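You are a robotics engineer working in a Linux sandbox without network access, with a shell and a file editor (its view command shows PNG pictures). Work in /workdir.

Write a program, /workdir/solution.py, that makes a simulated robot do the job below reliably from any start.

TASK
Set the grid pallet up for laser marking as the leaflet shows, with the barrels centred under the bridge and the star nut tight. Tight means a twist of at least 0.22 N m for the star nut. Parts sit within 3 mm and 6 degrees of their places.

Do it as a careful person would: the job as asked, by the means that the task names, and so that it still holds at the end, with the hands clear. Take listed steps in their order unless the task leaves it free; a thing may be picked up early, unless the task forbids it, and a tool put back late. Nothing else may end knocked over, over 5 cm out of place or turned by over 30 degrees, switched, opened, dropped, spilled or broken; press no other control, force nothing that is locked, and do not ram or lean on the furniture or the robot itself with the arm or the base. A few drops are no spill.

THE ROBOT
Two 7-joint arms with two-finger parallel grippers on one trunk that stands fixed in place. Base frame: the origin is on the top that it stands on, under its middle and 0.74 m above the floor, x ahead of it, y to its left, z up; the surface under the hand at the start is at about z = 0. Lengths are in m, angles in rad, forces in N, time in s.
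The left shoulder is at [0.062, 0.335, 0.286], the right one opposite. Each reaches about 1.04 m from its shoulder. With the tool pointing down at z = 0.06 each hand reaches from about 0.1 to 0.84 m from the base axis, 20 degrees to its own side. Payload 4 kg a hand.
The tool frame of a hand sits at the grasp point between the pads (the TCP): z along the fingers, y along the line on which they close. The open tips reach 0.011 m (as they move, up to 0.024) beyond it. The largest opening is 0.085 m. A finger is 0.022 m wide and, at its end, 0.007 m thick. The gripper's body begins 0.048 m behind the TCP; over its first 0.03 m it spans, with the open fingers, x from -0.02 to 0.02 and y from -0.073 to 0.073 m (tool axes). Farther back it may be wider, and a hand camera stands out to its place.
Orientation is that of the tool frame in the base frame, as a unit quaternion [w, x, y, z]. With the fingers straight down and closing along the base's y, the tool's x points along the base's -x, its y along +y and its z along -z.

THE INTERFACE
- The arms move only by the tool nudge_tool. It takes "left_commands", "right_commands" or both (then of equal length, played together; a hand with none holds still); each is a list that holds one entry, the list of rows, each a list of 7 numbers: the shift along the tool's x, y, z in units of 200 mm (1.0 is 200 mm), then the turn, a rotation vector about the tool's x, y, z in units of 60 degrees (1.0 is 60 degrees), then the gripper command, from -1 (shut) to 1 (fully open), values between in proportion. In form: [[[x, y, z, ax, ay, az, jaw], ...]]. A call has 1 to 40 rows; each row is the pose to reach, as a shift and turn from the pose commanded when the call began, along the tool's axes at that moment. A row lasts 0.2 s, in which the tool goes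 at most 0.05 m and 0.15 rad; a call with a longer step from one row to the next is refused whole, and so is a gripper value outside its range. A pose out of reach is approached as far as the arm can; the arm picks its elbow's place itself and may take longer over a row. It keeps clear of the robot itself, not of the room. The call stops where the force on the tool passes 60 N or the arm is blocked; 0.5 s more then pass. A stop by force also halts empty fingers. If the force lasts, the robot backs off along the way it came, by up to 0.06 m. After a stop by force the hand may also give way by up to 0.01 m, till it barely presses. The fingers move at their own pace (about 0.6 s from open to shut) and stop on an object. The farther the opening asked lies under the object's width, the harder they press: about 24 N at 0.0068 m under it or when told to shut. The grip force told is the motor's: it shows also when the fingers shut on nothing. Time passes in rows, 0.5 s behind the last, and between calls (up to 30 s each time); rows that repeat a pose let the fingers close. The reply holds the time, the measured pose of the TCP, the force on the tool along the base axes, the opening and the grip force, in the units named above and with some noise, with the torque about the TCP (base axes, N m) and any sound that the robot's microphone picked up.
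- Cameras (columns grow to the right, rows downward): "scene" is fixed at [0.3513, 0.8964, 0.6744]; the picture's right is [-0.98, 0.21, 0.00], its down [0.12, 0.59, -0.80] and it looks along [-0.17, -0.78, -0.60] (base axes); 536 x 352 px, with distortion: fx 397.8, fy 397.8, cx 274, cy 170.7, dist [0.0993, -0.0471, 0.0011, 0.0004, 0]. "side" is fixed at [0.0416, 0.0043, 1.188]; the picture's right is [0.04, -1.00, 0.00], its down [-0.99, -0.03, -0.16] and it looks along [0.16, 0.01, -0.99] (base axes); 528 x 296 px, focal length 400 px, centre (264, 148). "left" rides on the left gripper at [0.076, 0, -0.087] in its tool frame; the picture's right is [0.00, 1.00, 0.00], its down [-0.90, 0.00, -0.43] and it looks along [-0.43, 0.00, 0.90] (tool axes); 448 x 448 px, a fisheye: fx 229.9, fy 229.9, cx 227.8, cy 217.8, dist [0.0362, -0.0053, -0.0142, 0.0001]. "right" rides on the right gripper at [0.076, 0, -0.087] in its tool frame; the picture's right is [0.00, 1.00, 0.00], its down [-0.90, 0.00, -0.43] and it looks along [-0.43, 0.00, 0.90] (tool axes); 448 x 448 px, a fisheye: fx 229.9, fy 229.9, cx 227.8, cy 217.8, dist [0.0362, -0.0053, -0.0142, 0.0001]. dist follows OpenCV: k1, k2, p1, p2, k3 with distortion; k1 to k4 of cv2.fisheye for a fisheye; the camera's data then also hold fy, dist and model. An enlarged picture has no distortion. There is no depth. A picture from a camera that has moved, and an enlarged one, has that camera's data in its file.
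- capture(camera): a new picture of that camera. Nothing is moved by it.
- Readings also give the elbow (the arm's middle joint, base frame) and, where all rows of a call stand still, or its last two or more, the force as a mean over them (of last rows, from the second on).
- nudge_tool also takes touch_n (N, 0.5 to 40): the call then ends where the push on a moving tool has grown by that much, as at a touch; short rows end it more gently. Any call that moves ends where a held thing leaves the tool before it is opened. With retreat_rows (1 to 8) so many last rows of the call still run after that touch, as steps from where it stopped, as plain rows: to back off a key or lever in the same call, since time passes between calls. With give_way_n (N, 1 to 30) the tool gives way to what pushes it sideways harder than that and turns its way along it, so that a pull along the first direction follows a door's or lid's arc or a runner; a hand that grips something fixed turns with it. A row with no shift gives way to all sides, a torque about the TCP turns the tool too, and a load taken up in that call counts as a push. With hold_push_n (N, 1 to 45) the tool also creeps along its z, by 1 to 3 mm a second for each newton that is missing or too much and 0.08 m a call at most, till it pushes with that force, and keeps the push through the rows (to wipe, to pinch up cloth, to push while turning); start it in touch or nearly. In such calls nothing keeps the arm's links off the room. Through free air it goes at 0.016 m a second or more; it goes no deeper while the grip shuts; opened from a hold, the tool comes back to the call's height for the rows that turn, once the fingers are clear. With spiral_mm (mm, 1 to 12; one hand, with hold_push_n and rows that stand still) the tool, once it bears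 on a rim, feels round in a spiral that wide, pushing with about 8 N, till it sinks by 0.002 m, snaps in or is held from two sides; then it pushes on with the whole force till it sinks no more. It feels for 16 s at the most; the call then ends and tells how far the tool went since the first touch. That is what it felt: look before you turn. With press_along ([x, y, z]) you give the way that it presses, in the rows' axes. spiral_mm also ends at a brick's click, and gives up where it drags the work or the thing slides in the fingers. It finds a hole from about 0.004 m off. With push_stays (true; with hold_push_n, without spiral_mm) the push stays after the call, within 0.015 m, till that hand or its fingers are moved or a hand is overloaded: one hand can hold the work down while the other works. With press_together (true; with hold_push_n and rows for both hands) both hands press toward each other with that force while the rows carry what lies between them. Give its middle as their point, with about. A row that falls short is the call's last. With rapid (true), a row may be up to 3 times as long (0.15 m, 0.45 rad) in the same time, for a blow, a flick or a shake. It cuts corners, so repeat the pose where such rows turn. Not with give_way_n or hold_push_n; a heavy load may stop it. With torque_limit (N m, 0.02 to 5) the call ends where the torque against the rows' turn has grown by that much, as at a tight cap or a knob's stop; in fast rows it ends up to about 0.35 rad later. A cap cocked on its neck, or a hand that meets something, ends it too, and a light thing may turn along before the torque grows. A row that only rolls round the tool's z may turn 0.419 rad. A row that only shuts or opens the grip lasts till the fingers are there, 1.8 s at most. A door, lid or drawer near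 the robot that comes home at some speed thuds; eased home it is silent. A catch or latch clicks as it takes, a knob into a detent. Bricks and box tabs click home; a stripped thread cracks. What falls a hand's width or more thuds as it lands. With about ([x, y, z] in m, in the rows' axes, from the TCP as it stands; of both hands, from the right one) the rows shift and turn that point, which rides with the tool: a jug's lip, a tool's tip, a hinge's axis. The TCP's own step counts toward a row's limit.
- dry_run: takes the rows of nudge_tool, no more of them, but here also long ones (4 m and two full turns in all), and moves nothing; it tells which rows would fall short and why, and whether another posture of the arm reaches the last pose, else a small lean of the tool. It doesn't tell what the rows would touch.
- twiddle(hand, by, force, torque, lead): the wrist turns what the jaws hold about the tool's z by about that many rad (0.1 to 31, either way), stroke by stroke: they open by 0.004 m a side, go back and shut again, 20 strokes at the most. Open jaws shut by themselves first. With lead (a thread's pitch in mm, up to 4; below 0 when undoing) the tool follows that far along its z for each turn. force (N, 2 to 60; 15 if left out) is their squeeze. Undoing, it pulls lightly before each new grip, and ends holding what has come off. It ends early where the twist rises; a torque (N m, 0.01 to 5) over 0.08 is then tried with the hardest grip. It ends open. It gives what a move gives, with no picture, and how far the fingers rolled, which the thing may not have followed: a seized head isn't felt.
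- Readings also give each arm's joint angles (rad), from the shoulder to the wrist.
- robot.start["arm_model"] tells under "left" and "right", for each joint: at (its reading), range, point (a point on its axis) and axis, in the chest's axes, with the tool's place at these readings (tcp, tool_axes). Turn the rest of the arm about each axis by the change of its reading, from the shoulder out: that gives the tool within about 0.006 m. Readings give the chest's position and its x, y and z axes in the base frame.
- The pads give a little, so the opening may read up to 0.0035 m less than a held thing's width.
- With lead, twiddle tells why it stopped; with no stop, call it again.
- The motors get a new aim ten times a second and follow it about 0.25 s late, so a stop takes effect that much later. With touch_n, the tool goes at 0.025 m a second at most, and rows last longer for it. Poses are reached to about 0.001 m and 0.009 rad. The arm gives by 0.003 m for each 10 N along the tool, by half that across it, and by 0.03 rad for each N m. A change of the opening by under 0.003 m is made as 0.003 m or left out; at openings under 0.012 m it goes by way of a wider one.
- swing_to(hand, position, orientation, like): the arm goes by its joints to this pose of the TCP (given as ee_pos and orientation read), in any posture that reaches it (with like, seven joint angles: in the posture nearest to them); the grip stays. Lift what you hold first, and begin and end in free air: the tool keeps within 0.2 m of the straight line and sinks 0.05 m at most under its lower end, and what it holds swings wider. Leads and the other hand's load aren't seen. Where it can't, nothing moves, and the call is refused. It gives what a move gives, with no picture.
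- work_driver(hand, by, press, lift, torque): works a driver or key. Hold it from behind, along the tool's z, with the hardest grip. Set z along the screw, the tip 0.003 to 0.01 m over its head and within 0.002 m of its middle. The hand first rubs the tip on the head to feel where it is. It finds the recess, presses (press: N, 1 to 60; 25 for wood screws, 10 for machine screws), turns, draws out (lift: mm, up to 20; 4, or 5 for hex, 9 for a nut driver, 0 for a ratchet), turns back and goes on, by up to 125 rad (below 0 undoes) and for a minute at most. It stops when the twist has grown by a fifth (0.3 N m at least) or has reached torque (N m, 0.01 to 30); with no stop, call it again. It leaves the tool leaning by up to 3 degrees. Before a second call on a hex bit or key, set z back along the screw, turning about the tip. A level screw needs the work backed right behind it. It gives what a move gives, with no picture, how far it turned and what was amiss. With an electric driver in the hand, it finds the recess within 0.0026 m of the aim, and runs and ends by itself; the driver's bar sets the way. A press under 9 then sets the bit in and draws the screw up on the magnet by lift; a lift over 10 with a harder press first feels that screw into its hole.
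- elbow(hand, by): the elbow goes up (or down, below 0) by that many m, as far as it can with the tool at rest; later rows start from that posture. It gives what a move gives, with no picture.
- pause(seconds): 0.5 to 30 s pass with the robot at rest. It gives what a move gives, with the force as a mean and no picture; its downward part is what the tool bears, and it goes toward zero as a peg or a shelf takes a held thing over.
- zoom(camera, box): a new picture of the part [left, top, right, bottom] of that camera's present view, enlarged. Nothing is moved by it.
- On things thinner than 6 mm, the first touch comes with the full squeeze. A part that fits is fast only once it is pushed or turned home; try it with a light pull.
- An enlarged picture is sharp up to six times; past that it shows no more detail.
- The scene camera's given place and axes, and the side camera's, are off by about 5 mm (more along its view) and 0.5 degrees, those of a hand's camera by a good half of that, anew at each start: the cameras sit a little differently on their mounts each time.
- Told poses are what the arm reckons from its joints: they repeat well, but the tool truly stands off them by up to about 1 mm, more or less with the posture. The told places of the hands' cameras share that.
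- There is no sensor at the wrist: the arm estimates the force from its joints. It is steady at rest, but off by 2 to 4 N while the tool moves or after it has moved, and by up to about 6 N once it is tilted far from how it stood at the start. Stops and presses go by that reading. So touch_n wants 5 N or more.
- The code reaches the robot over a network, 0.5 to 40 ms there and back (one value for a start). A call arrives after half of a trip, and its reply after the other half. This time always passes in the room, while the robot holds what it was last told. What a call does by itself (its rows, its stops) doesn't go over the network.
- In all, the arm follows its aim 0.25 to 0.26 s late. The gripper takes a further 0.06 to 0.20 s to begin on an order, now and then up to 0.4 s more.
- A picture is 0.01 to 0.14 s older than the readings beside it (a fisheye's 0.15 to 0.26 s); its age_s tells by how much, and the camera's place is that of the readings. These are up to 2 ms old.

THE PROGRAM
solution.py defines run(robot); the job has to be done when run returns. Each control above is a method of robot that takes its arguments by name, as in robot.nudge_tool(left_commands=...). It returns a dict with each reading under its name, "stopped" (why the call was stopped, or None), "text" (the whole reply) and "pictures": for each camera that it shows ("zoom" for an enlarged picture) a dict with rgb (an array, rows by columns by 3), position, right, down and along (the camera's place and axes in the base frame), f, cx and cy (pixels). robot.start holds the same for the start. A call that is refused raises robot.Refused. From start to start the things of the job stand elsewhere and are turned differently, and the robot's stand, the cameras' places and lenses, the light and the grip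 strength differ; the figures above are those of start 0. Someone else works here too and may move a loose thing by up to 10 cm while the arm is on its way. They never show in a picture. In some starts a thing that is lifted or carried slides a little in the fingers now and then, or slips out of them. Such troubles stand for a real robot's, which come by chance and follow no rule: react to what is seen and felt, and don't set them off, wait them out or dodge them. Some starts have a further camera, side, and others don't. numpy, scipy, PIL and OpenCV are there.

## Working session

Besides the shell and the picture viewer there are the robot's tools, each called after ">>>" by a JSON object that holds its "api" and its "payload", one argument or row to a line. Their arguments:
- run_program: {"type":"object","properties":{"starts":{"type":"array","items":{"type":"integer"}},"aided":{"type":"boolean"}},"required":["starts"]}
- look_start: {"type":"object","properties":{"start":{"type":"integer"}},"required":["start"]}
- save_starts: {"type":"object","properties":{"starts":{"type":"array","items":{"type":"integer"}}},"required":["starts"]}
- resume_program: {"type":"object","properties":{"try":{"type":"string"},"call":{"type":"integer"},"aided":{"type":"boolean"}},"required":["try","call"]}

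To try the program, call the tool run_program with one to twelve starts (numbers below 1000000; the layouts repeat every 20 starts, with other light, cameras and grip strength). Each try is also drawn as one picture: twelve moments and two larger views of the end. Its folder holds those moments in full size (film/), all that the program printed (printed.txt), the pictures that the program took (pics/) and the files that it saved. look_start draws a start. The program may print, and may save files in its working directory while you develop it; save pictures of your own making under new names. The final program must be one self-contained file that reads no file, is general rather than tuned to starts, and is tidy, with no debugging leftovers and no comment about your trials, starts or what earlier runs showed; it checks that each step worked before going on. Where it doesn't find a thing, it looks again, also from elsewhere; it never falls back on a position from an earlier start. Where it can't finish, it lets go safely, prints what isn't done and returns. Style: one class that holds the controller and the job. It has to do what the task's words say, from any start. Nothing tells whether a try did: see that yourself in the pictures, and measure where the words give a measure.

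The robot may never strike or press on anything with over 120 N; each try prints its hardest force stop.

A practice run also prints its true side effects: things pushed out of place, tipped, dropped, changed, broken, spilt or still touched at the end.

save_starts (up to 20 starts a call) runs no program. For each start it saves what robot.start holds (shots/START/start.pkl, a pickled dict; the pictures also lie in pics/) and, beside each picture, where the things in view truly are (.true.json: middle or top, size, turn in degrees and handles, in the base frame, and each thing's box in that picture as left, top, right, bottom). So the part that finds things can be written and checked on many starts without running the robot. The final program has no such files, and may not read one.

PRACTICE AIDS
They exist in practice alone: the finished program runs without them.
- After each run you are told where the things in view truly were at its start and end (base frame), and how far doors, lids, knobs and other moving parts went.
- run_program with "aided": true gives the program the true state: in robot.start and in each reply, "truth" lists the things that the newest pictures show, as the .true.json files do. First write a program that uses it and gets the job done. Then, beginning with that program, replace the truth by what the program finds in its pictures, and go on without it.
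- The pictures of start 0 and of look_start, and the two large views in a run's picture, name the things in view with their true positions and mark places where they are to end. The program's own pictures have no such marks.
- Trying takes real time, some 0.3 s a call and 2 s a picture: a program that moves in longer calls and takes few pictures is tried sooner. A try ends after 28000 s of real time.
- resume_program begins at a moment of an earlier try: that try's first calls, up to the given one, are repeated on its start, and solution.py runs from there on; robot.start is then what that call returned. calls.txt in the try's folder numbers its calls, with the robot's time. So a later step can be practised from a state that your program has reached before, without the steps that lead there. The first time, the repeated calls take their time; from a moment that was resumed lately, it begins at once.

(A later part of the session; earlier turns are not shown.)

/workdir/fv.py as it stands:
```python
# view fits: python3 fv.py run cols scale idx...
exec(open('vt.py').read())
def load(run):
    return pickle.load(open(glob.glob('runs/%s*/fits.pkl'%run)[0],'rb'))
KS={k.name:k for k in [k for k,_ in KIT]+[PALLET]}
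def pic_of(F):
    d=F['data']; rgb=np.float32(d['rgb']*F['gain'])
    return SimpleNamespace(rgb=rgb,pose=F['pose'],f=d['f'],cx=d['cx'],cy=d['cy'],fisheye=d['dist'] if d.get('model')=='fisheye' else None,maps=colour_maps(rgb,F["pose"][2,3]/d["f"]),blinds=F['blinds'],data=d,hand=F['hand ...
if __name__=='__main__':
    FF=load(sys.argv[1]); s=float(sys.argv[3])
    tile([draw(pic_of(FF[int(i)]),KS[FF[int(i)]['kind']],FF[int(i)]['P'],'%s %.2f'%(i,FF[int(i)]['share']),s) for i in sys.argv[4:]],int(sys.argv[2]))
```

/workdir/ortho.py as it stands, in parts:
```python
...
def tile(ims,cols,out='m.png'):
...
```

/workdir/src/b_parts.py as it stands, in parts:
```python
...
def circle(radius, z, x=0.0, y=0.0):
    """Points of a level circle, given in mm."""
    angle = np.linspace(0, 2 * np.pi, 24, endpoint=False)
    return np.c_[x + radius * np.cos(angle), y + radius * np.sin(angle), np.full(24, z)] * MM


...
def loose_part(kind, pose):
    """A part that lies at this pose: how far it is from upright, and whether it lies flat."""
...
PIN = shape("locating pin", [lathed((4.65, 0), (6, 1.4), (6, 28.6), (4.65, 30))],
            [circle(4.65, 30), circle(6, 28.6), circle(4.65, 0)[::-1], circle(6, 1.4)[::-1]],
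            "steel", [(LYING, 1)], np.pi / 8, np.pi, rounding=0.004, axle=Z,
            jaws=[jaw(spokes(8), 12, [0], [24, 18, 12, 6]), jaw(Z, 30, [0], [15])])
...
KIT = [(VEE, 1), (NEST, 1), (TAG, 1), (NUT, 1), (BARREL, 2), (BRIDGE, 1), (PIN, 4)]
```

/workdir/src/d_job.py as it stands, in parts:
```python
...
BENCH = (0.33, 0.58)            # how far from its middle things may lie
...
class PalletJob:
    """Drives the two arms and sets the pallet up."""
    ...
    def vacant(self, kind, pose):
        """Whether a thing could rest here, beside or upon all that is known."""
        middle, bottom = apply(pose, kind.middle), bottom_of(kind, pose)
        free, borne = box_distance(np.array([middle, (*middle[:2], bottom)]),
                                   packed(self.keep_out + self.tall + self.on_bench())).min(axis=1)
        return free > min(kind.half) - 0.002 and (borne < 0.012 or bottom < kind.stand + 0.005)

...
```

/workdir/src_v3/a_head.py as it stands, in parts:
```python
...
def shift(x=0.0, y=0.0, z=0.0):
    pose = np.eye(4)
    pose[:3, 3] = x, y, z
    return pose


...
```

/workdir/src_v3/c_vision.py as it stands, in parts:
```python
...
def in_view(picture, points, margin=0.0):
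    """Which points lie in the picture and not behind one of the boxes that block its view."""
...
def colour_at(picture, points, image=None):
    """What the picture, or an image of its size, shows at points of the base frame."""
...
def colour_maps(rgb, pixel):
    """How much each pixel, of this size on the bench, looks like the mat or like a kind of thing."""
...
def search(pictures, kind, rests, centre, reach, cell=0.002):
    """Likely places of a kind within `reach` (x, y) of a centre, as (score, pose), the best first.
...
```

>>> {"api": "run_program", "payload": {
  "starts": [110,111,112,113,114,115,116,117,118,119],
  "aided": true
}}

```text
start 110: the program ran to its end; ended at 102 s after 51 calls; force stops 0; side effects: none; picture: runs/020_start110/film.png
truly, at the start (base frame, m): locating pin middle [0.464, 0.339, 0.015], turned 174.0 degrees; locating pin middle [0.507, 0.491, 0.015], turned -166.0 degrees; locating pin middle [0.455, 0.292, 0.015], turned -143.0 degrees; locating pin middle [0.546, 0.37, 0.015], turned 121.0 degrees; sensor barrel middle [0.29, -0.247, 0.018], turned -90.0 degrees; sensor barrel middle [0.29, -0.299, 0.018], turned -90.0 degrees; plate nest middle [0.309, 0.33, 0.013], turned -104.0 degrees; vee block middle [0.339, 0.553, 0.014], turned 73.0 degrees; blank tag middle [0.293, -0.162, 0.016], turned -87.0 degrees; clamp bridge middle [0.15, -0.074, 0.01], turned -35.0 degrees; star nut middle [0.162, -0.282, 0.013], turned -32.0 degrees; leaflet middle [0.61, 0.037, 0.133], turned -86.0 degrees
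truly, at the end (base frame, m): locating pin middle [0.464, 0.339, 0.015], turned 174.0 degrees; locating pin middle [0.507, 0.491, 0.015], turned -166.0 degrees; locating pin middle [0.455, 0.292, 0.015], turned -143.0 degrees; locating pin middle [0.546, 0.37, 0.015], turned 121.0 degrees; sensor barrel middle [0.29, -0.247, 0.018], turned -90.0 degrees; sensor barrel middle [0.29, -0.299, 0.018], turned -90.0 degrees; plate nest middle [0.309, 0.33, 0.013], turned -104.0 degrees; vee block middle [0.339, 0.553, 0.014], turned 73.0 degrees; blank tag middle [0.293, -0.162, 0.016], turned -87.0 degrees; clamp bridge middle [0.15, -0.074, 0.01], turned -35.0 degrees; star nut middle [0.162, -0.282, 0.013], turned -32.0 degrees; leaflet middle [0.61, 0.037, 0.133], turned -86.0 degrees

start 111: the program ran to its end; ended at 102 s after 51 calls; force stops 0; side effects: none; picture: runs/020_start111/film.png
truly, at the start (base frame, m): locating pin middle [0.314, -0.009, 0.015], turned -31.0 degrees; locating pin middle [0.474, -0.129, 0.015], turned -158.0 degrees; locating pin middle [0.413, -0.026, 0.015], turned 75.0 degrees; locating pin middle [0.09, -0.085, 0.015], turned -83.0 degrees; sensor barrel middle [0.29, -0.547, 0.018], turned -90.0 degrees; sensor barrel middle [0.29, -0.599, 0.018], turned -90.0 degrees; plate nest middle [0.108, 0.19, 0.013], turned -96.0 degrees; vee block middle [0.5, 0.147, 0.014], turned -4.0 degrees; blank tag middle [0.29, -0.453, 0.016], turned -90.0 degrees; clamp bridge middle [0.417, -0.67, 0.01], turned 171.0 degrees; star nut middle [0.427, -0.474, 0.013], turned -89.0 degrees; leaflet middle [0.599, -0.195, 0.133], turned -89.0 degrees
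truly, at the end (base frame, m): locating pin middle [0.314, -0.009, 0.015], turned -31.0 degrees; locating pin middle [0.474, -0.129, 0.015], turned -158.0 degrees; locating pin middle [0.413, -0.026, 0.015], turned 75.0 degrees; locating pin middle [0.09, -0.085, 0.015], turned -83.0 degrees; sensor barrel middle [0.29, -0.547, 0.018], turned -90.0 degrees; sensor barrel middle [0.29, -0.599, 0.018], turned -90.0 degrees; plate nest middle [0.108, 0.19, 0.013], turned -96.0 degrees; vee block middle [0.5, 0.147, 0.014], turned -4.0 degrees; blank tag middle [0.29, -0.453, 0.016], turned -90.0 degrees; clamp bridge middle [0.417, -0.67, 0.01], turned 171.0 degrees; star nut middle [0.427, -0.474, 0.013], turned -89.0 degrees; leaflet middle [0.599, -0.195, 0.133], turned -89.0 degrees

start 112: the program ran to its end; ended at 100 s after 51 calls; force stops 0; side effects: none; picture: runs/020_start112/film.png
truly, at the start (base frame, m): locating pin middle [0.368, 0.249, 0.015], turned 99.0 degrees; locating pin middle [0.422, 0.042, 0.015], turned -126.0 degrees; locating pin middle [0.19, 0.293, 0.015], turned 22.0 degrees; locating pin middle [0.452, 0.18, 0.015], turned 106.0 degrees; sensor barrel middle [0.29, -0.447, 0.018], turned -90.0 degrees; sensor barrel middle [0.29, -0.499, 0.018], turned -90.0 degrees; plate nest middle [0.1, 0.12, 0.013], turned -27.0 degrees; vee block middle [0.406, 0.087, 0.014], turned -179.0 degrees; blank tag middle [0.29, -0.353, 0.016], turned -90.0 degrees; clamp bridge middle [0.383, -0.301, 0.01], turned 68.0 degrees; star nut middle [0.18, -0.385, 0.013], turned 5.0 degrees; leaflet middle [0.613, -0.12, 0.133], turned -92.0 degrees
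truly, at the end (base frame, m): locating pin middle [0.368, 0.249, 0.015], turned 99.0 degrees; locating pin middle [0.422, 0.042, 0.015], turned -126.0 degrees; locating pin middle [0.19, 0.293, 0.015], turned 22.0 degrees; locating pin middle [0.452, 0.18, 0.015], turned 106.0 degrees; sensor barrel middle [0.29, -0.447, 0.018], turned -90.0 degrees; sensor barrel middle [0.29, -0.499, 0.018], turned -90.0 degrees; plate nest middle [0.1, 0.12, 0.013], turned -27.0 degrees; vee block middle [0.406, 0.087, 0.014], turned -179.0 degrees; blank tag middle [0.29, -0.353, 0.016], turned -90.0 degrees; clamp bridge middle [0.383, -0.301, 0.01], turned 68.0 degrees; star nut middle [0.18, -0.385, 0.013], turned 5.0 degrees; leaflet middle [0.613, -0.12, 0.133], turned -92.0 degrees

start 113: the program ran to its end; ended at 101 s after 51 calls; force stops 0; side effects: none; picture: runs/020_start113/film.png
truly, at the start (base frame, m): locating pin middle [0.215, 0.056, 0.015], turned 77.0 degrees; locating pin middle [0.391, 0.188, 0.015], turned -19.0 degrees; locating pin middle [0.192, 0.26, 0.015], turned -96.0 degrees; locating pin middle [0.225, 0.164, 0.015], turned -63.0 degrees; sensor barrel middle [0.29, -0.297, 0.018], turned -90.0 degrees; sensor barrel middle [0.29, -0.349, 0.018], turned -90.0 degrees; plate nest middle [0.363, 0.405, 0.013], turned -143.0 degrees; vee block middle [0.493, 0.377, 0.014], turned -75.0 degrees; blank tag middle [0.29, -0.203, 0.016], turned -90.0 degrees; clamp bridge middle [0.393, -0.358, 0.01], turned -77.0 degrees; star nut middle [0.072, -0.109, 0.013], turned 38.0 degrees; leaflet middle [0.572, -0.076, 0.133], turned -90.0 degrees
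truly, at the end (base frame, m): locating pin middle [0.215, 0.056, 0.015], turned 77.0 degrees; locating pin middle [0.391, 0.188, 0.015], turned -19.0 degrees; locating pin middle [0.192, 0.26, 0.015], turned -96.0 degrees; locating pin middle [0.225, 0.164, 0.015], turned -63.0 degrees; sensor barrel middle [0.29, -0.297, 0.018], turned -90.0 degrees; sensor barrel middle [0.29, -0.349, 0.018], turned -90.0 degrees; plate nest middle [0.363, 0.405, 0.013], turned -143.0 degrees; vee block middle [0.493, 0.377, 0.014], turned -75.0 degrees; blank tag middle [0.29, -0.203, 0.016], turned -90.0 degrees; clamp bridge middle [0.393, -0.358, 0.01], turned -77.0 degrees; star nut middle [0.072, -0.109, 0.013], turned 38.0 degrees; leaflet middle [0.572, -0.076, 0.133], turned -90.0 degrees

start 114: the program ran to its end; ended at 99 s after 51 calls; force stops 0; side effects: none; picture: runs/020_start114/film.png
truly, at the start (base frame, m): locating pin middle [0.305, 0.121, 0.015], turned 77.0 degrees; locating pin middle [0.183, -0.17, 0.015], turned -94.0 degrees; locating pin middle [0.261, -0.097, 0.015], turned 159.0 degrees; locating pin middle [0.221, 0.113, 0.015], turned 149.0 degrees; sensor barrel middle [0.29, -0.447, 0.018], turned -90.0 degrees; sensor barrel middle [0.29, -0.499, 0.018], turned -90.0 degrees; plate nest middle [0.076, 0.145, 0.013], turned 59.0 degrees; vee block middle [0.457, 0.127, 0.014], turned 102.0 degrees; blank tag middle [0.291, -0.36, 0.016], turned -86.0 degrees; clamp bridge middle [0.16, -0.406, 0.01], turned 113.0 degrees; star nut middle [0.364, -0.293, 0.013], turned -108.0 degrees; leaflet middle [0.575, -0.263, 0.133], turned -88.0 degrees
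truly, at the end (base frame, m): locating pin middle [0.305, 0.121, 0.015], turned 77.0 degrees; locating pin middle [0.183, -0.17, 0.015], turned -94.0 degrees; locating pin middle [0.261, -0.097, 0.015], turned 159.0 degrees; locating pin middle [0.221, 0.113, 0.015], turned 149.0 degrees; sensor barrel middle [0.29, -0.447, 0.018], turned -90.0 degrees; sensor barrel middle [0.29, -0.499, 0.018], turned -90.0 degrees; plate nest middle [0.076, 0.145, 0.013], turned 59.0 degrees; vee block middle [0.457, 0.127, 0.014], turned 102.0 degrees; blank tag middle [0.291, -0.36, 0.016], turned -86.0 degrees; clamp bridge middle [0.16, -0.406, 0.01], turned 113.0 degrees; star nut middle [0.364, -0.293, 0.013], turned -108.0 degrees; leaflet middle [0.575, -0.263, 0.133], turned -88.0 degrees

start 115: the program ran to its end; ended at 103 s after 51 calls; force stops 0; side effects: none; picture: runs/020_start115/film.png
truly, at the start (base frame, m): locating pin middle [0.137, 0.188, 0.015], turned -6.0 degrees; locating pin middle [0.109, 0.079, 0.015], turned 105.0 degrees; locating pin middle [0.096, 0.134, 0.015], turned -130.0 degrees; locating pin middle [0.28, 0.466, 0.015], turned 134.0 degrees; sensor barrel middle [0.24, -0.297, 0.018], turned -90.0 degrees; sensor barrel middle [0.24, -0.349, 0.018], turned -90.0 degrees; plate nest middle [0.37, 0.447, 0.013], turned 80.0 degrees; vee block middle [0.403, 0.313, 0.014], turned -12.0 degrees; blank tag middle [0.24, -0.203, 0.016], turned -90.0 degrees; clamp bridge middle [0.43, -0.306, 0.01], turned 171.0 degrees; star nut middle [0.153, 0.029, 0.013], turned -111.0 degrees; leaflet middle [0.565, -0.013, 0.133], turned -91.0 degrees
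truly, at the end (base frame, m): locating pin middle [0.137, 0.188, 0.015], turned -6.0 degrees; locating pin middle [0.109, 0.079, 0.015], turned 105.0 degrees; locating pin middle [0.096, 0.134, 0.015], turned -130.0 degrees; locating pin middle [0.28, 0.466, 0.015], turned 134.0 degrees; sensor barrel middle [0.24, -0.297, 0.018], turned -90.0 degrees; sensor barrel middle [0.24, -0.349, 0.018], turned -90.0 degrees; plate nest middle [0.37, 0.447, 0.013], turned 80.0 degrees; vee block middle [0.403, 0.313, 0.014], turned -12.0 degrees; blank tag middle [0.24, -0.203, 0.016], turned -90.0 degrees; clamp bridge middle [0.43, -0.306, 0.01], turned 171.0 degrees; star nut middle [0.153, 0.029, 0.013], turned -111.0 degrees; leaflet middle [0.565, -0.013, 0.133], turned -91.0 degrees

start 116: the program ran to its end; ended at 101 s after 51 calls; force stops 0; side effects: none; picture: runs/020_start116/film.png
truly, at the start (base frame, m): locating pin middle [0.271, 0.218, 0.015], turned -58.0 degrees; locating pin middle [0.192, 0.342, 0.015], turned 131.0 degrees; locating pin middle [0.243, 0.054, 0.015], turned -96.0 degrees; locating pin middle [0.155, 0.119, 0.015], turned 41.0 degrees; sensor barrel middle [0.29, -0.297, 0.018], turned -90.0 degrees; sensor barrel middle [0.29, -0.349, 0.018], turned -90.0 degrees; plate nest middle [0.406, 0.352, 0.013], turned -141.0 degrees; vee block middle [0.574, 0.342, 0.014], turned -70.0 degrees; blank tag middle [0.285, -0.204, 0.016], turned -89.0 degrees; clamp bridge middle [0.418, -0.29, 0.01], turned -148.0 degrees; star nut middle [0.409, -0.104, 0.013], turned -12.0 degrees; leaflet middle [0.614, 0.02, 0.133], turned -90.0 degrees
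truly, at the end (base frame, m): locating pin middle [0.271, 0.218, 0.015], turned -58.0 degrees; locating pin middle [0.192, 0.342, 0.015], turned 131.0 degrees; locating pin middle [0.243, 0.054, 0.015], turned -96.0 degrees; locating pin middle [0.155, 0.119, 0.015], turned 41.0 degrees; sensor barrel middle [0.29, -0.297, 0.018], turned -90.0 degrees; sensor barrel middle [0.29, -0.349, 0.018], turned -90.0 degrees; plate nest middle [0.406, 0.352, 0.013], turned -141.0 degrees; vee block middle [0.574, 0.342, 0.014], turned -70.0 degrees; blank tag middle [0.285, -0.204, 0.016], turned -89.0 degrees; clamp bridge middle [0.418, -0.29, 0.01], turned -148.0 degrees; star nut middle [0.409, -0.104, 0.013], turned -12.0 degrees; leaflet middle [0.614, 0.02, 0.133], turned -90.0 degrees

start 117: the program ran to its end; ended at 102 s after 51 calls; force stops 0; side effects: none; picture: runs/020_start117/film.png
truly, at the start (base frame, m): locating pin middle [0.511, 0.288, 0.015], turned -87.0 degrees; locating pin middle [0.202, 0.245, 0.015], turned 68.0 degrees; locating pin middle [0.352, 0.428, 0.015], turned 173.0 degrees; locating pin middle [0.481, 0.339, 0.015], turned 169.0 degrees; sensor barrel middle [0.29, -0.347, 0.018], turned -90.0 degrees; sensor barrel middle [0.29, -0.399, 0.018], turned -90.0 degrees; plate nest middle [0.37, 0.246, 0.013], turned -94.0 degrees; vee block middle [0.157, 0.131, 0.014], turned 12.0 degrees; blank tag middle [0.29, -0.253, 0.016], turned -90.0 degrees; clamp bridge middle [0.22, -0.095, 0.01], turned -71.0 degrees; star nut middle [0.511, -0.308, 0.013], turned -33.0 degrees; leaflet middle [0.587, -0.014, 0.133], turned -92.0 degrees
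truly, at the end (base frame, m): locating pin middle [0.511, 0.288, 0.015], turned -87.0 degrees; locating pin middle [0.202, 0.245, 0.015], turned 68.0 degrees; locating pin middle [0.352, 0.428, 0.015], turned 173.0 degrees; locating pin middle [0.481, 0.339, 0.015], turned 169.0 degrees; sensor barrel middle [0.29, -0.347, 0.018], turned -90.0 degrees; sensor barrel middle [0.29, -0.399, 0.018], turned -90.0 degrees; plate nest middle [0.37, 0.246, 0.013], turned -94.0 degrees; vee block middle [0.157, 0.131, 0.014], turned 12.0 degrees; blank tag middle [0.29, -0.253, 0.016], turned -90.0 degrees; clamp bridge middle [0.22, -0.095, 0.01], turned -71.0 degrees; star nut middle [0.511, -0.308, 0.013], turned -33.0 degrees; leaflet middle [0.587, -0.014, 0.133], turned -92.0 degrees

start 118: the program ran to its end; ended at 101 s after 51 calls; force stops 0; side effects: none; picture: runs/020_start118/film.png
truly, at the start (base frame, m): locating pin middle [0.215, 0.116, 0.015], turned 6.0 degrees; locating pin middle [0.256, 0.403, 0.015], turned 97.0 degrees; locating pin middle [0.323, 0.382, 0.015], turned 64.0 degrees; locating pin middle [0.475, -0.037, 0.015], turned -123.0 degrees; sensor barrel middle [0.29, -0.347, 0.018], turned -90.0 degrees; sensor barrel middle [0.29, -0.399, 0.018], turned -90.0 degrees; plate nest middle [0.345, 0.248, 0.013], turned 116.0 degrees; vee block middle [0.475, 0.298, 0.014], turned 74.0 degrees; blank tag middle [0.29, -0.253, 0.016], turned -90.0 degrees; clamp bridge middle [0.24, -0.025, 0.01], turned -111.0 degrees; star nut middle [0.205, -0.156, 0.013], turned 83.0 degrees; leaflet middle [0.622, -0.013, 0.133], turned -90.0 degrees
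truly, at the end (base frame, m): locating pin middle [0.215, 0.116, 0.015], turned 6.0 degrees; locating pin middle [0.256, 0.403, 0.015], turned 97.0 degrees; locating pin middle [0.323, 0.382, 0.015], turned 64.0 degrees; locating pin middle [0.475, -0.037, 0.015], turned -123.0 degrees; sensor barrel middle [0.29, -0.347, 0.018], turned -90.0 degrees; sensor barrel middle [0.29, -0.399, 0.018], turned -90.0 degrees; plate nest middle [0.345, 0.248, 0.013], turned 116.0 degrees; vee block middle [0.475, 0.298, 0.014], turned 74.0 degrees; blank tag middle [0.29, -0.253, 0.016], turned -90.0 degrees; clamp bridge middle [0.24, -0.025, 0.01], turned -111.0 degrees; star nut middle [0.205, -0.156, 0.013], turned 83.0 degrees; leaflet middle [0.622, -0.013, 0.133], turned -90.0 degrees

start 119: the program ran to its end; ended at 99 s after 51 calls; force stops 0; side effects: none; picture: runs/020_start119/film.png
truly, at the start (base frame, m): locating pin middle [0.345, 0.147, 0.015], turned 77.0 degrees; locating pin middle [0.166, 0.042, 0.015], turned -143.0 degrees; locating pin middle [0.315, 0.299, 0.015], turned -94.0 degrees; locating pin middle [0.127, 0.176, 0.015], turned 60.0 degrees; sensor barrel middle [0.29, -0.397, 0.018], turned -90.0 degrees; sensor barrel middle [0.29, -0.449, 0.018], turned -90.0 degrees; plate nest middle [0.173, -0.087, 0.013], turned 158.0 degrees; vee block middle [0.486, 0.317, 0.014], turned -1.0 degrees; blank tag middle [0.29, -0.303, 0.016], turned -90.0 degrees; clamp bridge middle [0.427, -0.252, 0.01], turned -34.0 degrees; star nut middle [0.205, -0.308, 0.013], turned 27.0 degrees; leaflet middle [0.611, -0.145, 0.133], turned -92.0 degrees
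truly, at the end (base frame, m): locating pin middle [0.345, 0.147, 0.015], turned 77.0 degrees; locating pin middle [0.166, 0.042, 0.015], turned -143.0 degrees; locating pin middle [0.315, 0.299, 0.015], turned -94.0 degrees; locating pin middle [0.127, 0.176, 0.015], turned 60.0 degrees; sensor barrel middle [0.29, -0.397, 0.018], turned -90.0 degrees; sensor barrel middle [0.29, -0.449, 0.018], turned -90.0 degrees; plate nest middle [0.173, -0.087, 0.013], turned 158.0 degrees; vee block middle [0.486, 0.317, 0.014], turned -1.0 degrees; blank tag middle [0.29, -0.303, 0.016], turned -90.0 degrees; clamp bridge middle [0.427, -0.252, 0.01], turned -34.0 degrees; star nut middle [0.205, -0.308, 0.013], turned 27.0 degrees; leaflet middle [0.611, -0.145, 0.133], turned -92.0 degrees
```

```bash
cd /workdir && cat > sv.py <<'E'
import pickle,glob,time,sys
exec(''.join(open('src/%s.py'%n).read() for n in('a_head','b_parts','c_vision','d_job')))
from ortho import tile
np.set_printoptions(precision=2,suppress=True,linewidth=170)
def pic_of(F):
    d=F['data']; rgb=np.float32(d['rgb']*F['gain'])
    return SimpleNamespace(rgb=rgb,pose=F['pose'],f=d['f'],cx=d['cx'],cy=d['cy'],fisheye=d['dist'] if d.get('model')=='fisheye' else None,maps=colour_maps(rgb,F["pose"][2,3]/d["f"]),blinds=list(F['blinds']),data=d,hand=F['hand'])
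def load(n):
    S=pickle.load(open(glob.glob('runs/0*_start%d/sv.pkl'%(100+n))[0],'rb'))
    j=PalletJob(SimpleNamespace(start=S['start'])); j.centre=S['centre']; j.low=S['low']; j.keep_out=S['out']; j.tall=S['tall']; j.pallet=S['pallet']
    tr=S['truth']; tr=tr['things'] if isinstance(tr,dict) else tr
    return S,j,[pic_of(F) for F in S['pics']],tr
def ortho_(pictures,centre,reach,cell,z,key=None):
    x,y=(m+np.arange(-h,h,cell) for m,h in zip(centre,reach))
    pts=np.stack(np.broadcast_arrays(x,y[:,None],z),axis=-1); num=0; den=0
    for p in pictures:
        d=np.linalg.norm(pts-p.pose[:3,3],axis=-1); w=(in_view(p,pts,0.004)*(p.pose[2,3]/d)**3/d)**2
        v=colour_at(p,pts,None if key is None else np.dstack([p.maps[key]*255]*3))
        num=num+w[...,None]*v; den=den+w[...,None]
    return np.ascontiguousarray(np.uint8(np.clip(num/(den+.01),0,255)).transpose(1,0,2)[::-1,::-1])
if __name__=='__main__':
  for n in map(int,sys.argv[1:]) if sys.argv[1:] else range(20):
    S,j,pics,tr=load(n); out=''
    for kind,count in KIT:
        T=np.array([t['centre'] for t in tr if t['name']==kind.name]); good=[]; bad=[]
        for sc,pose in search(pics,kind,[shift(z=kind.stand)@kind.rests[0]],j.centre,BENCH):
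            if not j.vacant(kind,pose): continue
            d=np.hypot(*(T-pose[:3,3])[:,:2].T).min()
            if d<0.012: good.append((sc,d)); j.things.append(loose_part(kind,pose))
            else: bad.append((sc,pose))
        flag='!' if len(good)<count or bad and bad[0][0]>good[count-1][0]-0.1 else ' '
        out+=' |%s%s %s'%(flag,kind.name.split()[-1][:3],','.join('%d'%(100*s) for s,_ in good)+'/'+('%d'%(100*bad[0][0]) if bad else '-')+('%s'%np.int32(bad[0][1][:2,3]*1e3) if bad and flag=='!' else '')+(' e%d'%(1e3*max(d for _,d in good)) if good and max(d for _,d in good)>.005 else ''))
    print(n,out,flush=True)
E
(python3 sv.py 0 1 2 3 4 5 6 7 8 9 > o1.txt & python3 sv.py 10 11 12 13 14 15 16 17 18 19 > o2.txt; wait); cat o1.txt o2.txt
```

```text
0  | blo 84/- | nes 84/- | tag 90/23 | nut 93/- | bar 85,84/29 | bri 77/- |!pin 82,77,74,73/74[ 649 -580]
1  | blo 87/- | nes 73/- | tag 87/22 | nut 95/- | bar 84,81/29 | bri 80/- | pin 89,87,84,80/50
2  | blo 86/- | nes 80/- | tag 92/21 | nut 97/23 | bar 86,84/29 | bri 82/21 | pin 90,86,84,77/62
3  | blo 86/- e9 | nes 90/- | tag 87/23 | nut 93/20 | bar 85,83/30 | bri 80/21 |!pin 87,82,76,66/65[452 227]
4  | blo 90/- e5 | nes 80/- | tag 90/23 | nut 95/23 | bar 80,79/37 | bri 81/- | pin 84,84,83,82/58
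5  | blo 88/- | nes 77/- | tag 91/22 | nut 94/- | bar 84,82/42 | bri 54/- | pin 84,84,76,69/53
6  | blo 91/- | nes 88/- | tag 90/22 | nut 94/- | bar 85,82/29 | bri 65/- |!pin 84,83,81,68/60[284 376]
7  | blo 90/- | nes 81/- | tag 88/22 | nut 87/- | bar 85,84/29 | bri 75/- | pin 80,80,80,67/54
8  | blo 90/- | nes 88/- | tag 84/24 | nut 89/21 | bar 83,82/31 | bri 82/- |!pin 86,84,82,79/71[535 239]
9  | blo 86/- | nes 79/- | tag 91/22 | nut 96/- | bar 83,82/30 | bri 72/- | pin 84,83,79,72/58
10  | blo 84/- | nes 66/- | tag 86/26 | nut 83/22 | bar 84,82/30 | bri 78/- |!pin 83,83,81,78/83[579 675]
11  | blo 90/- | nes 76/- | tag 92/23 | nut 94/- | bar 85,81/57 | bri 75/- |!pin 88,86,81,76/72[ 530 -413]
12  | blo 90/- | nes 64/- | tag 91/22 | nut 84/23 | bar 83,77/42 | bri 50/20 |!pin 80,76,75,64/55[549  99]
13  | blo 89/- | nes 69/- | tag 89/23 | nut 96/- | bar 83,81/29 | bri 83/- |!pin 83,78,67,61/52[653 145]
14  | blo 88/20 | nes 82/- e6 | tag 90/32 | nut 91/22 | bar 86,82/38 | bri 58/- | pin 83,83,75,72/49
15  | blo 82/- | nes 68/- | tag 90/20 | nut 95/21 | bar 84,81/29 | bri 79/21 | pin 87,82,73,69/55
16  | blo 92/- | nes 85/- | tag 92/24 | nut 93/- | bar 85,80/29 | bri 66/- |!pin 83,80,77,57/51[55 -8]
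17  | blo 93/- | nes 79/- | tag 89/21 | nut 95/- | bar 85,83/28 | bri 79/- | pin 75,72,71,68/58
18  | blo 88/- | nes 77/- | tag 88/23 | nut 95/- | bar 89,87/32 | bri 59/- | pin 84,83,81,80/58
19  | blo 87/- | nes 92/20 | tag 91/22 | nut 89/- | bar 84,83/31 | bri 63/- |!pin 88,83,81,80/78[ 302 -367]
```

```bash
cd /workdir && cat > sv2.py <<'E'
exec(open('sv.py').read().split("if __name__")[0])
ims=[]
for n in map(int,sys.argv[1:]):
    S,j,pics,tr=load(n)
    T=np.array([t['centre'] for t in tr if t['name']==PIN.name])
    a=ortho_(pics,j.centre,BENCH,0.0016,0.026); b=ortho_(pics,j.centre,BENCH,0.0016,0.026,'steel')
    for sc,pose in search(pics,PIN,[PIN.rests[0]],j.centre,BENCH):
        if sc>.45 and j.vacant(PIN,pose):
            q=((j.centre[1]+BENCH[1]-pose[1,3])/.0016,(j.centre[0]+BENCH[0]-pose[0,3])/.0016); ok=np.hypot(*(T-pose[:3,3])[:,:2].T).min()<.012
            for im in(a,b): cv2.circle(im,np.int32(q),10,(0,255,0) if ok else (255,0,255),1); cv2.putText(im,'%d'%(sc*100),np.int32(q)+(10,0),0,.4,(255,255,0))
    ims+=[a,b]
tile(ims,2)
E
python3 sv2.py 10 19 16
```

```text
(no output)
```

View /workdir/m.png

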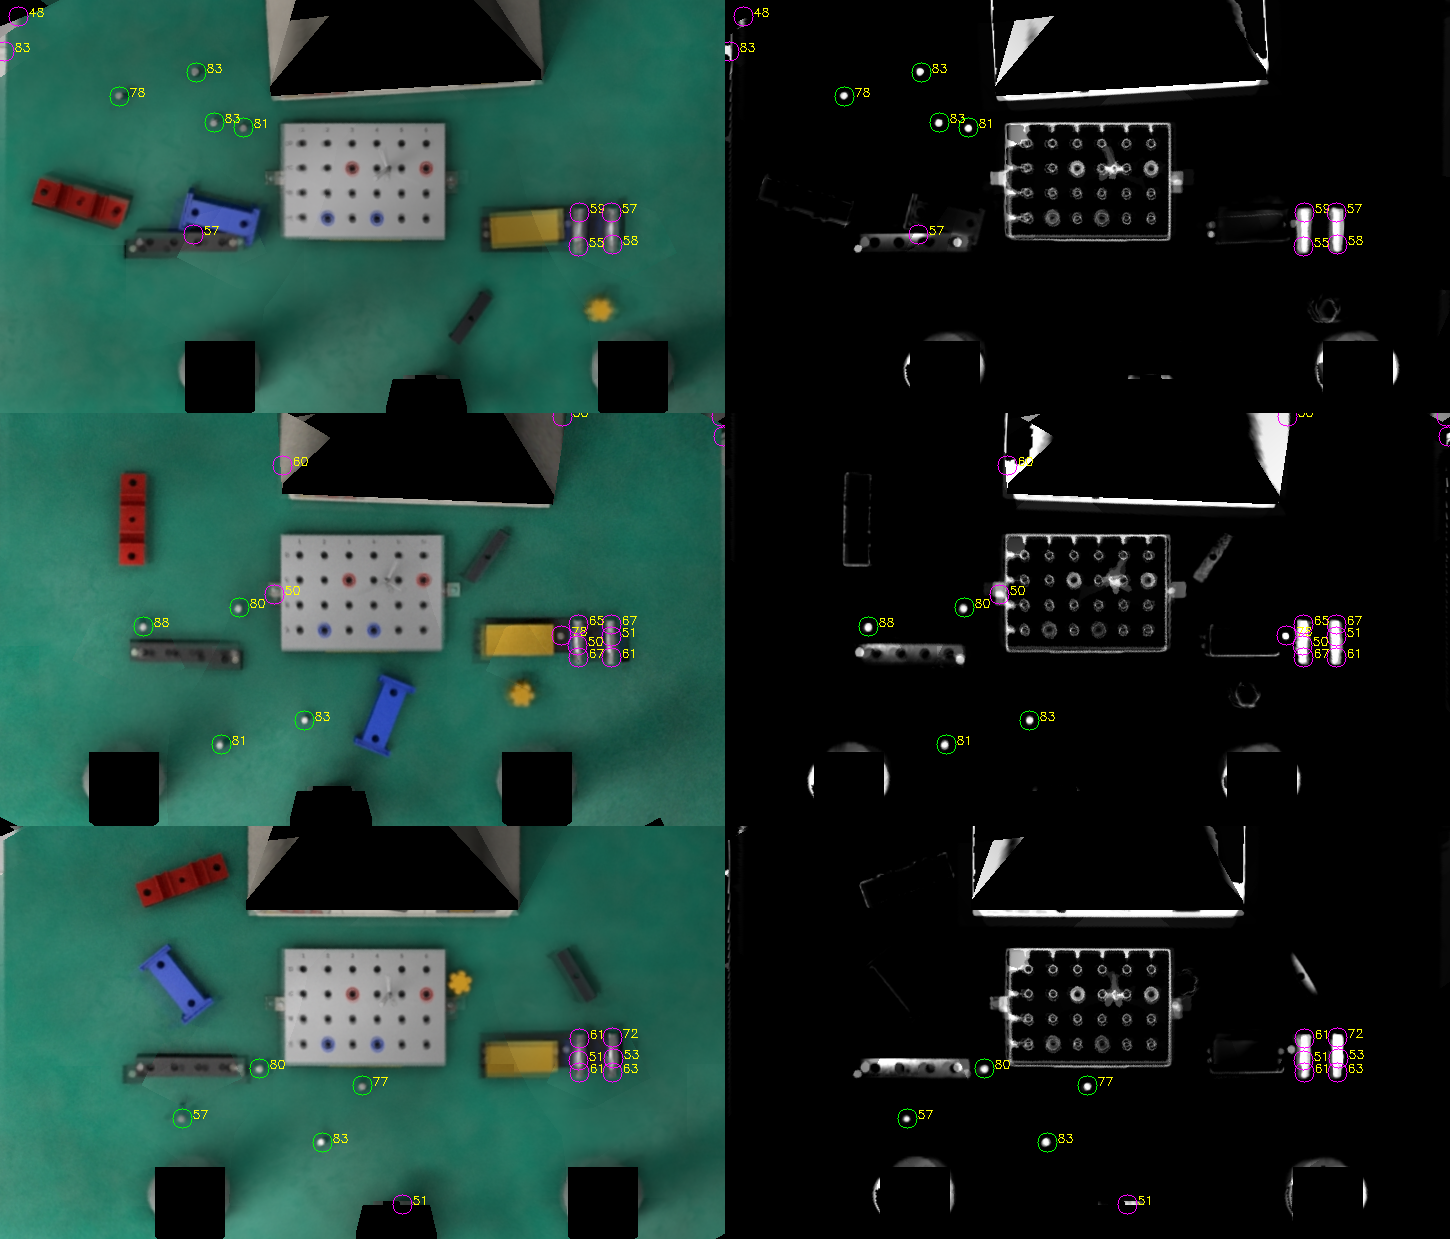

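```bash
cd /workdir && cat dd.py; echo ----; cat x_drop.py; echo ----; cat vc.py; ls -la runs/01[678]*/seek.pkl runs/017*/drops.pkl
```

```text
exec(open('fv.py').read().split("if __name__")[0])
DR=[d for f in sorted(glob.glob('runs/017_*/drops.pkl')) for d in pickle.load(open(f,'rb'))]
----
def run(robot):
    j=PalletJob(_R(robot)); _J[0]=j; D=[]
    seed=int(abs(robot.start['left_ee_pos'][0])*1e4); rng=np.random.default_rng(seed)
    try:
        j.find_bench(); steps=j.steps()
        m=[0,1,4,6,7,9][seed%6]; _log('M',m)
        for i,(kind,place,rims) in enumerate(steps):
            if i<m: j.put(kind,place,rims); continue
            loose=[t for t in j.things if t.kind is kind and not t.placed]
            if not loose: continue
            thing=loose[0]; plan=j.take(thing,place)
            if plan is None: continue
            hand=plan.hand
            j.slide(hand,shift(z=0.02)@j.tool(hand),0.008)
            goal=shift(z=max(rims,default=.005)+0.02)@plan.goal@thing.grip
            f0=j.follow; dist=rng.choice([0,0.03,0.06,0.1,0.2])
            def f(hand,poses,**o):
                k=next(i for i,p in enumerate(poses) if apart(p,goal)<=dist+1e-4)
                tool=j.tool(hand); poses=poses[:k+3][-40:] if k+3<=40 else None
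                if poses is None: return f0(hand,[tool])
                rows=[[*(step_between(tool,p)/np.repeat([.2,np.pi/3],3)).tolist(),-1 if i<k-1 else 1] for i,p in enumerate(poses)]
                j.call('nudge_tool',**{hand+'_commands':[rows]}); return False
            if apart(j.tool(j.held and OTHER[hand]),j.lookout(OTHER[hand],-1))>0.02: j.park(OTHER[hand])
            j.follow=f; j.travel(hand,goal); j.follow=f0
            j.set_jaws(hand,OPEN); at=j.tool(hand)[:3,3]; j.held=None; j.things=[t for t in j.things if t is not thing]
            P=j.look_about(at,0.16); tr=[t for t in _TRUTH['t'] if t['name']==kind.name]
            old=[apply(t.pose,t.kind.middle) for t in j.things if t.kind is kind]+[d['true']['centre'] for d in D if d['kind']==kind.name]
            tr=[t for t in tr if all(np.linalg.norm(np.array(t['centre'])-o)>0.008 for o in old)]
            if not tr: _log('DROP',kind.name,'not seen'); continue
            t=min(tr,key=lambda t:np.linalg.norm(t['centre']-at)); c=np.array(t['centre'])
            _log('DROP',kind.name,dist,'from',at*1e3,'to',(c-j.pallet[hand][:3,3])*1e3,'moved %.0f'%(np.hypot(*(c-at)[:2])*1e3),t['yaw'],t['tilt'])
            r=np.linalg.norm(kind.half)+0.01
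            Z=j.look_about(c,0.13,c+np.array(list(itertools.product((-r,r),(-r,r),(0,)))))
            pk=lambda p:dict(data=p.data,pose=p.pose,gain=j.gain[p.hand],blinds=p.blinds,hand=p.hand)
            D.append(dict(kind=kind.name,at=at,true=t,all=_TRUTH['t'],wide=[pk(p) for p in P],zoom=[pk(p) for p in Z],pallet=j.pallet[P[0].hand],things=[(x.kind.name,x.pose,x.placed) for x in j.things]))
    except Exception:
        import traceback; traceback.print_exc(file=_sys.stdout)
    _pk.dump(D,open('drops.pkl','wb'))
----
exec(open('/workdir/dd.py').read())
from multiprocessing import Pool
def desc(k,P): return '%s t%d'%(np.int32(apply(P,k.middle)*1e3),np.degrees(np.arccos(np.clip(P[2,2],-1,1))))
def one(i):
    d=DR[i]; k=KS[d['kind']]; c=np.array(d['true']['centre']); t0=time.process_time()
    pal=d['pallet']; stud=apply(pal,(.02,-.04,0))
    known=boxes_of(PALLET,shift(z=-.001)@pal)+[rod(stud,stud+(0,0,.081),.004)]+[b for n,P,pl in d['things'] for b in boxes_of(KS[n],P)]
    Z=[pic_of(z) for z in d['zoom']]
    for p in Z: p.blinds=p.blinds+[b for b in known if np.linalg.norm(b[0][:2,3]-c[:2])<.12+max(b[1])]
    rng=np.random.default_rng(i)
    W=[pic_of(z) for z in d['wide']]
    sol=packed(known); over=packed([(pal,PALLET.half+(.02,0,1),0.)])
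    C=[(s,P) for s,P in search(W,k,[shift(z=z)@r for r in k.rests for z in (0,.02,.04)],d['at'][:2],(.18,.18)) if box_distance(apply(P,[k.middle]),sol).min()>min(k.half)-.003 and (apply(P,k.corners)[:,2].min()<.01 or box_distance(apply(P,[k.middle]),over).min()<0)]
    E=[np.hypot(*(apply(P,k.middle)-c)[:2]) for s,P in C]; n=next((j for j,e in enumerate(E) if e<.015),-1)
    st='cand %d/%.2f e%.0f best %.2f'%(n,C[n][0],E[n]*1e3,C[0][0]) if C else 'none'
    Q,sh=locate(Z,k,apply(C[n][1],k.middle) if n>=0 else c,sol); res=sorted(locate.found,key=lambda r:-r[0]); err=np.linalg.norm(apply(Q,k.middle)-c)*1e3
    return '%2d %-6s t%d | err %.0f %s'%(i,k.name[-6:],d['true']['tilt'],err,' | '.join('%.2f %.2f%s'%(s,sh,desc(k,Q).split(']')[1]) for s,sh,Q in res[:2]))+' '+st+' cpu %.0f'%(time.process_time()-t0),[draw(p,k,Q,str(i),.4) for p in Z[:2]]
if __name__=='__main__':
    R=Pool(2).map(one,[int(a) for a in sys.argv[1:]] or range(len(DR)))
    for r in R: print(r[0])
    if len(R)<13: tile([im for r in R for im in r[1]],6)
-rw-r--r-- 1 agent agent 25376890 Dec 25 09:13 runs/017_start0/drops.pkl
-rw-r--r-- 1 agent agent  7252895 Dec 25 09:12 runs/017_start14/drops.pkl
-rw-r--r-- 1 agent agent 39875614 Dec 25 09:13 runs/017_start16/drops.pkl
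-rw-r--r-- 1 agent agent        5 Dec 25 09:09 runs/017_start2/drops.pkl
-rw-r--r-- 1 agent agent 25376926 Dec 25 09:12 runs/017_start4/drops.pkl
-rw-r--r-- 1 agent agent 18126693 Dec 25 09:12 runs/017_start8/drops.pkl
-rw-r--r-- 1 agent agent        5 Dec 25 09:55 runs/018_start46/seek.pkl
-rw-r--r-- 1 agent agent  1820563 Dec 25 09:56 runs/018_start47/seek.pkl
-rw-r--r-- 1 agent agent  5459971 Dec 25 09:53 runs/018_start49/seek.pkl
-rw-r--r-- 1 agent agent  1822505 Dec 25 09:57 runs/018_start50/seek.pkl
```

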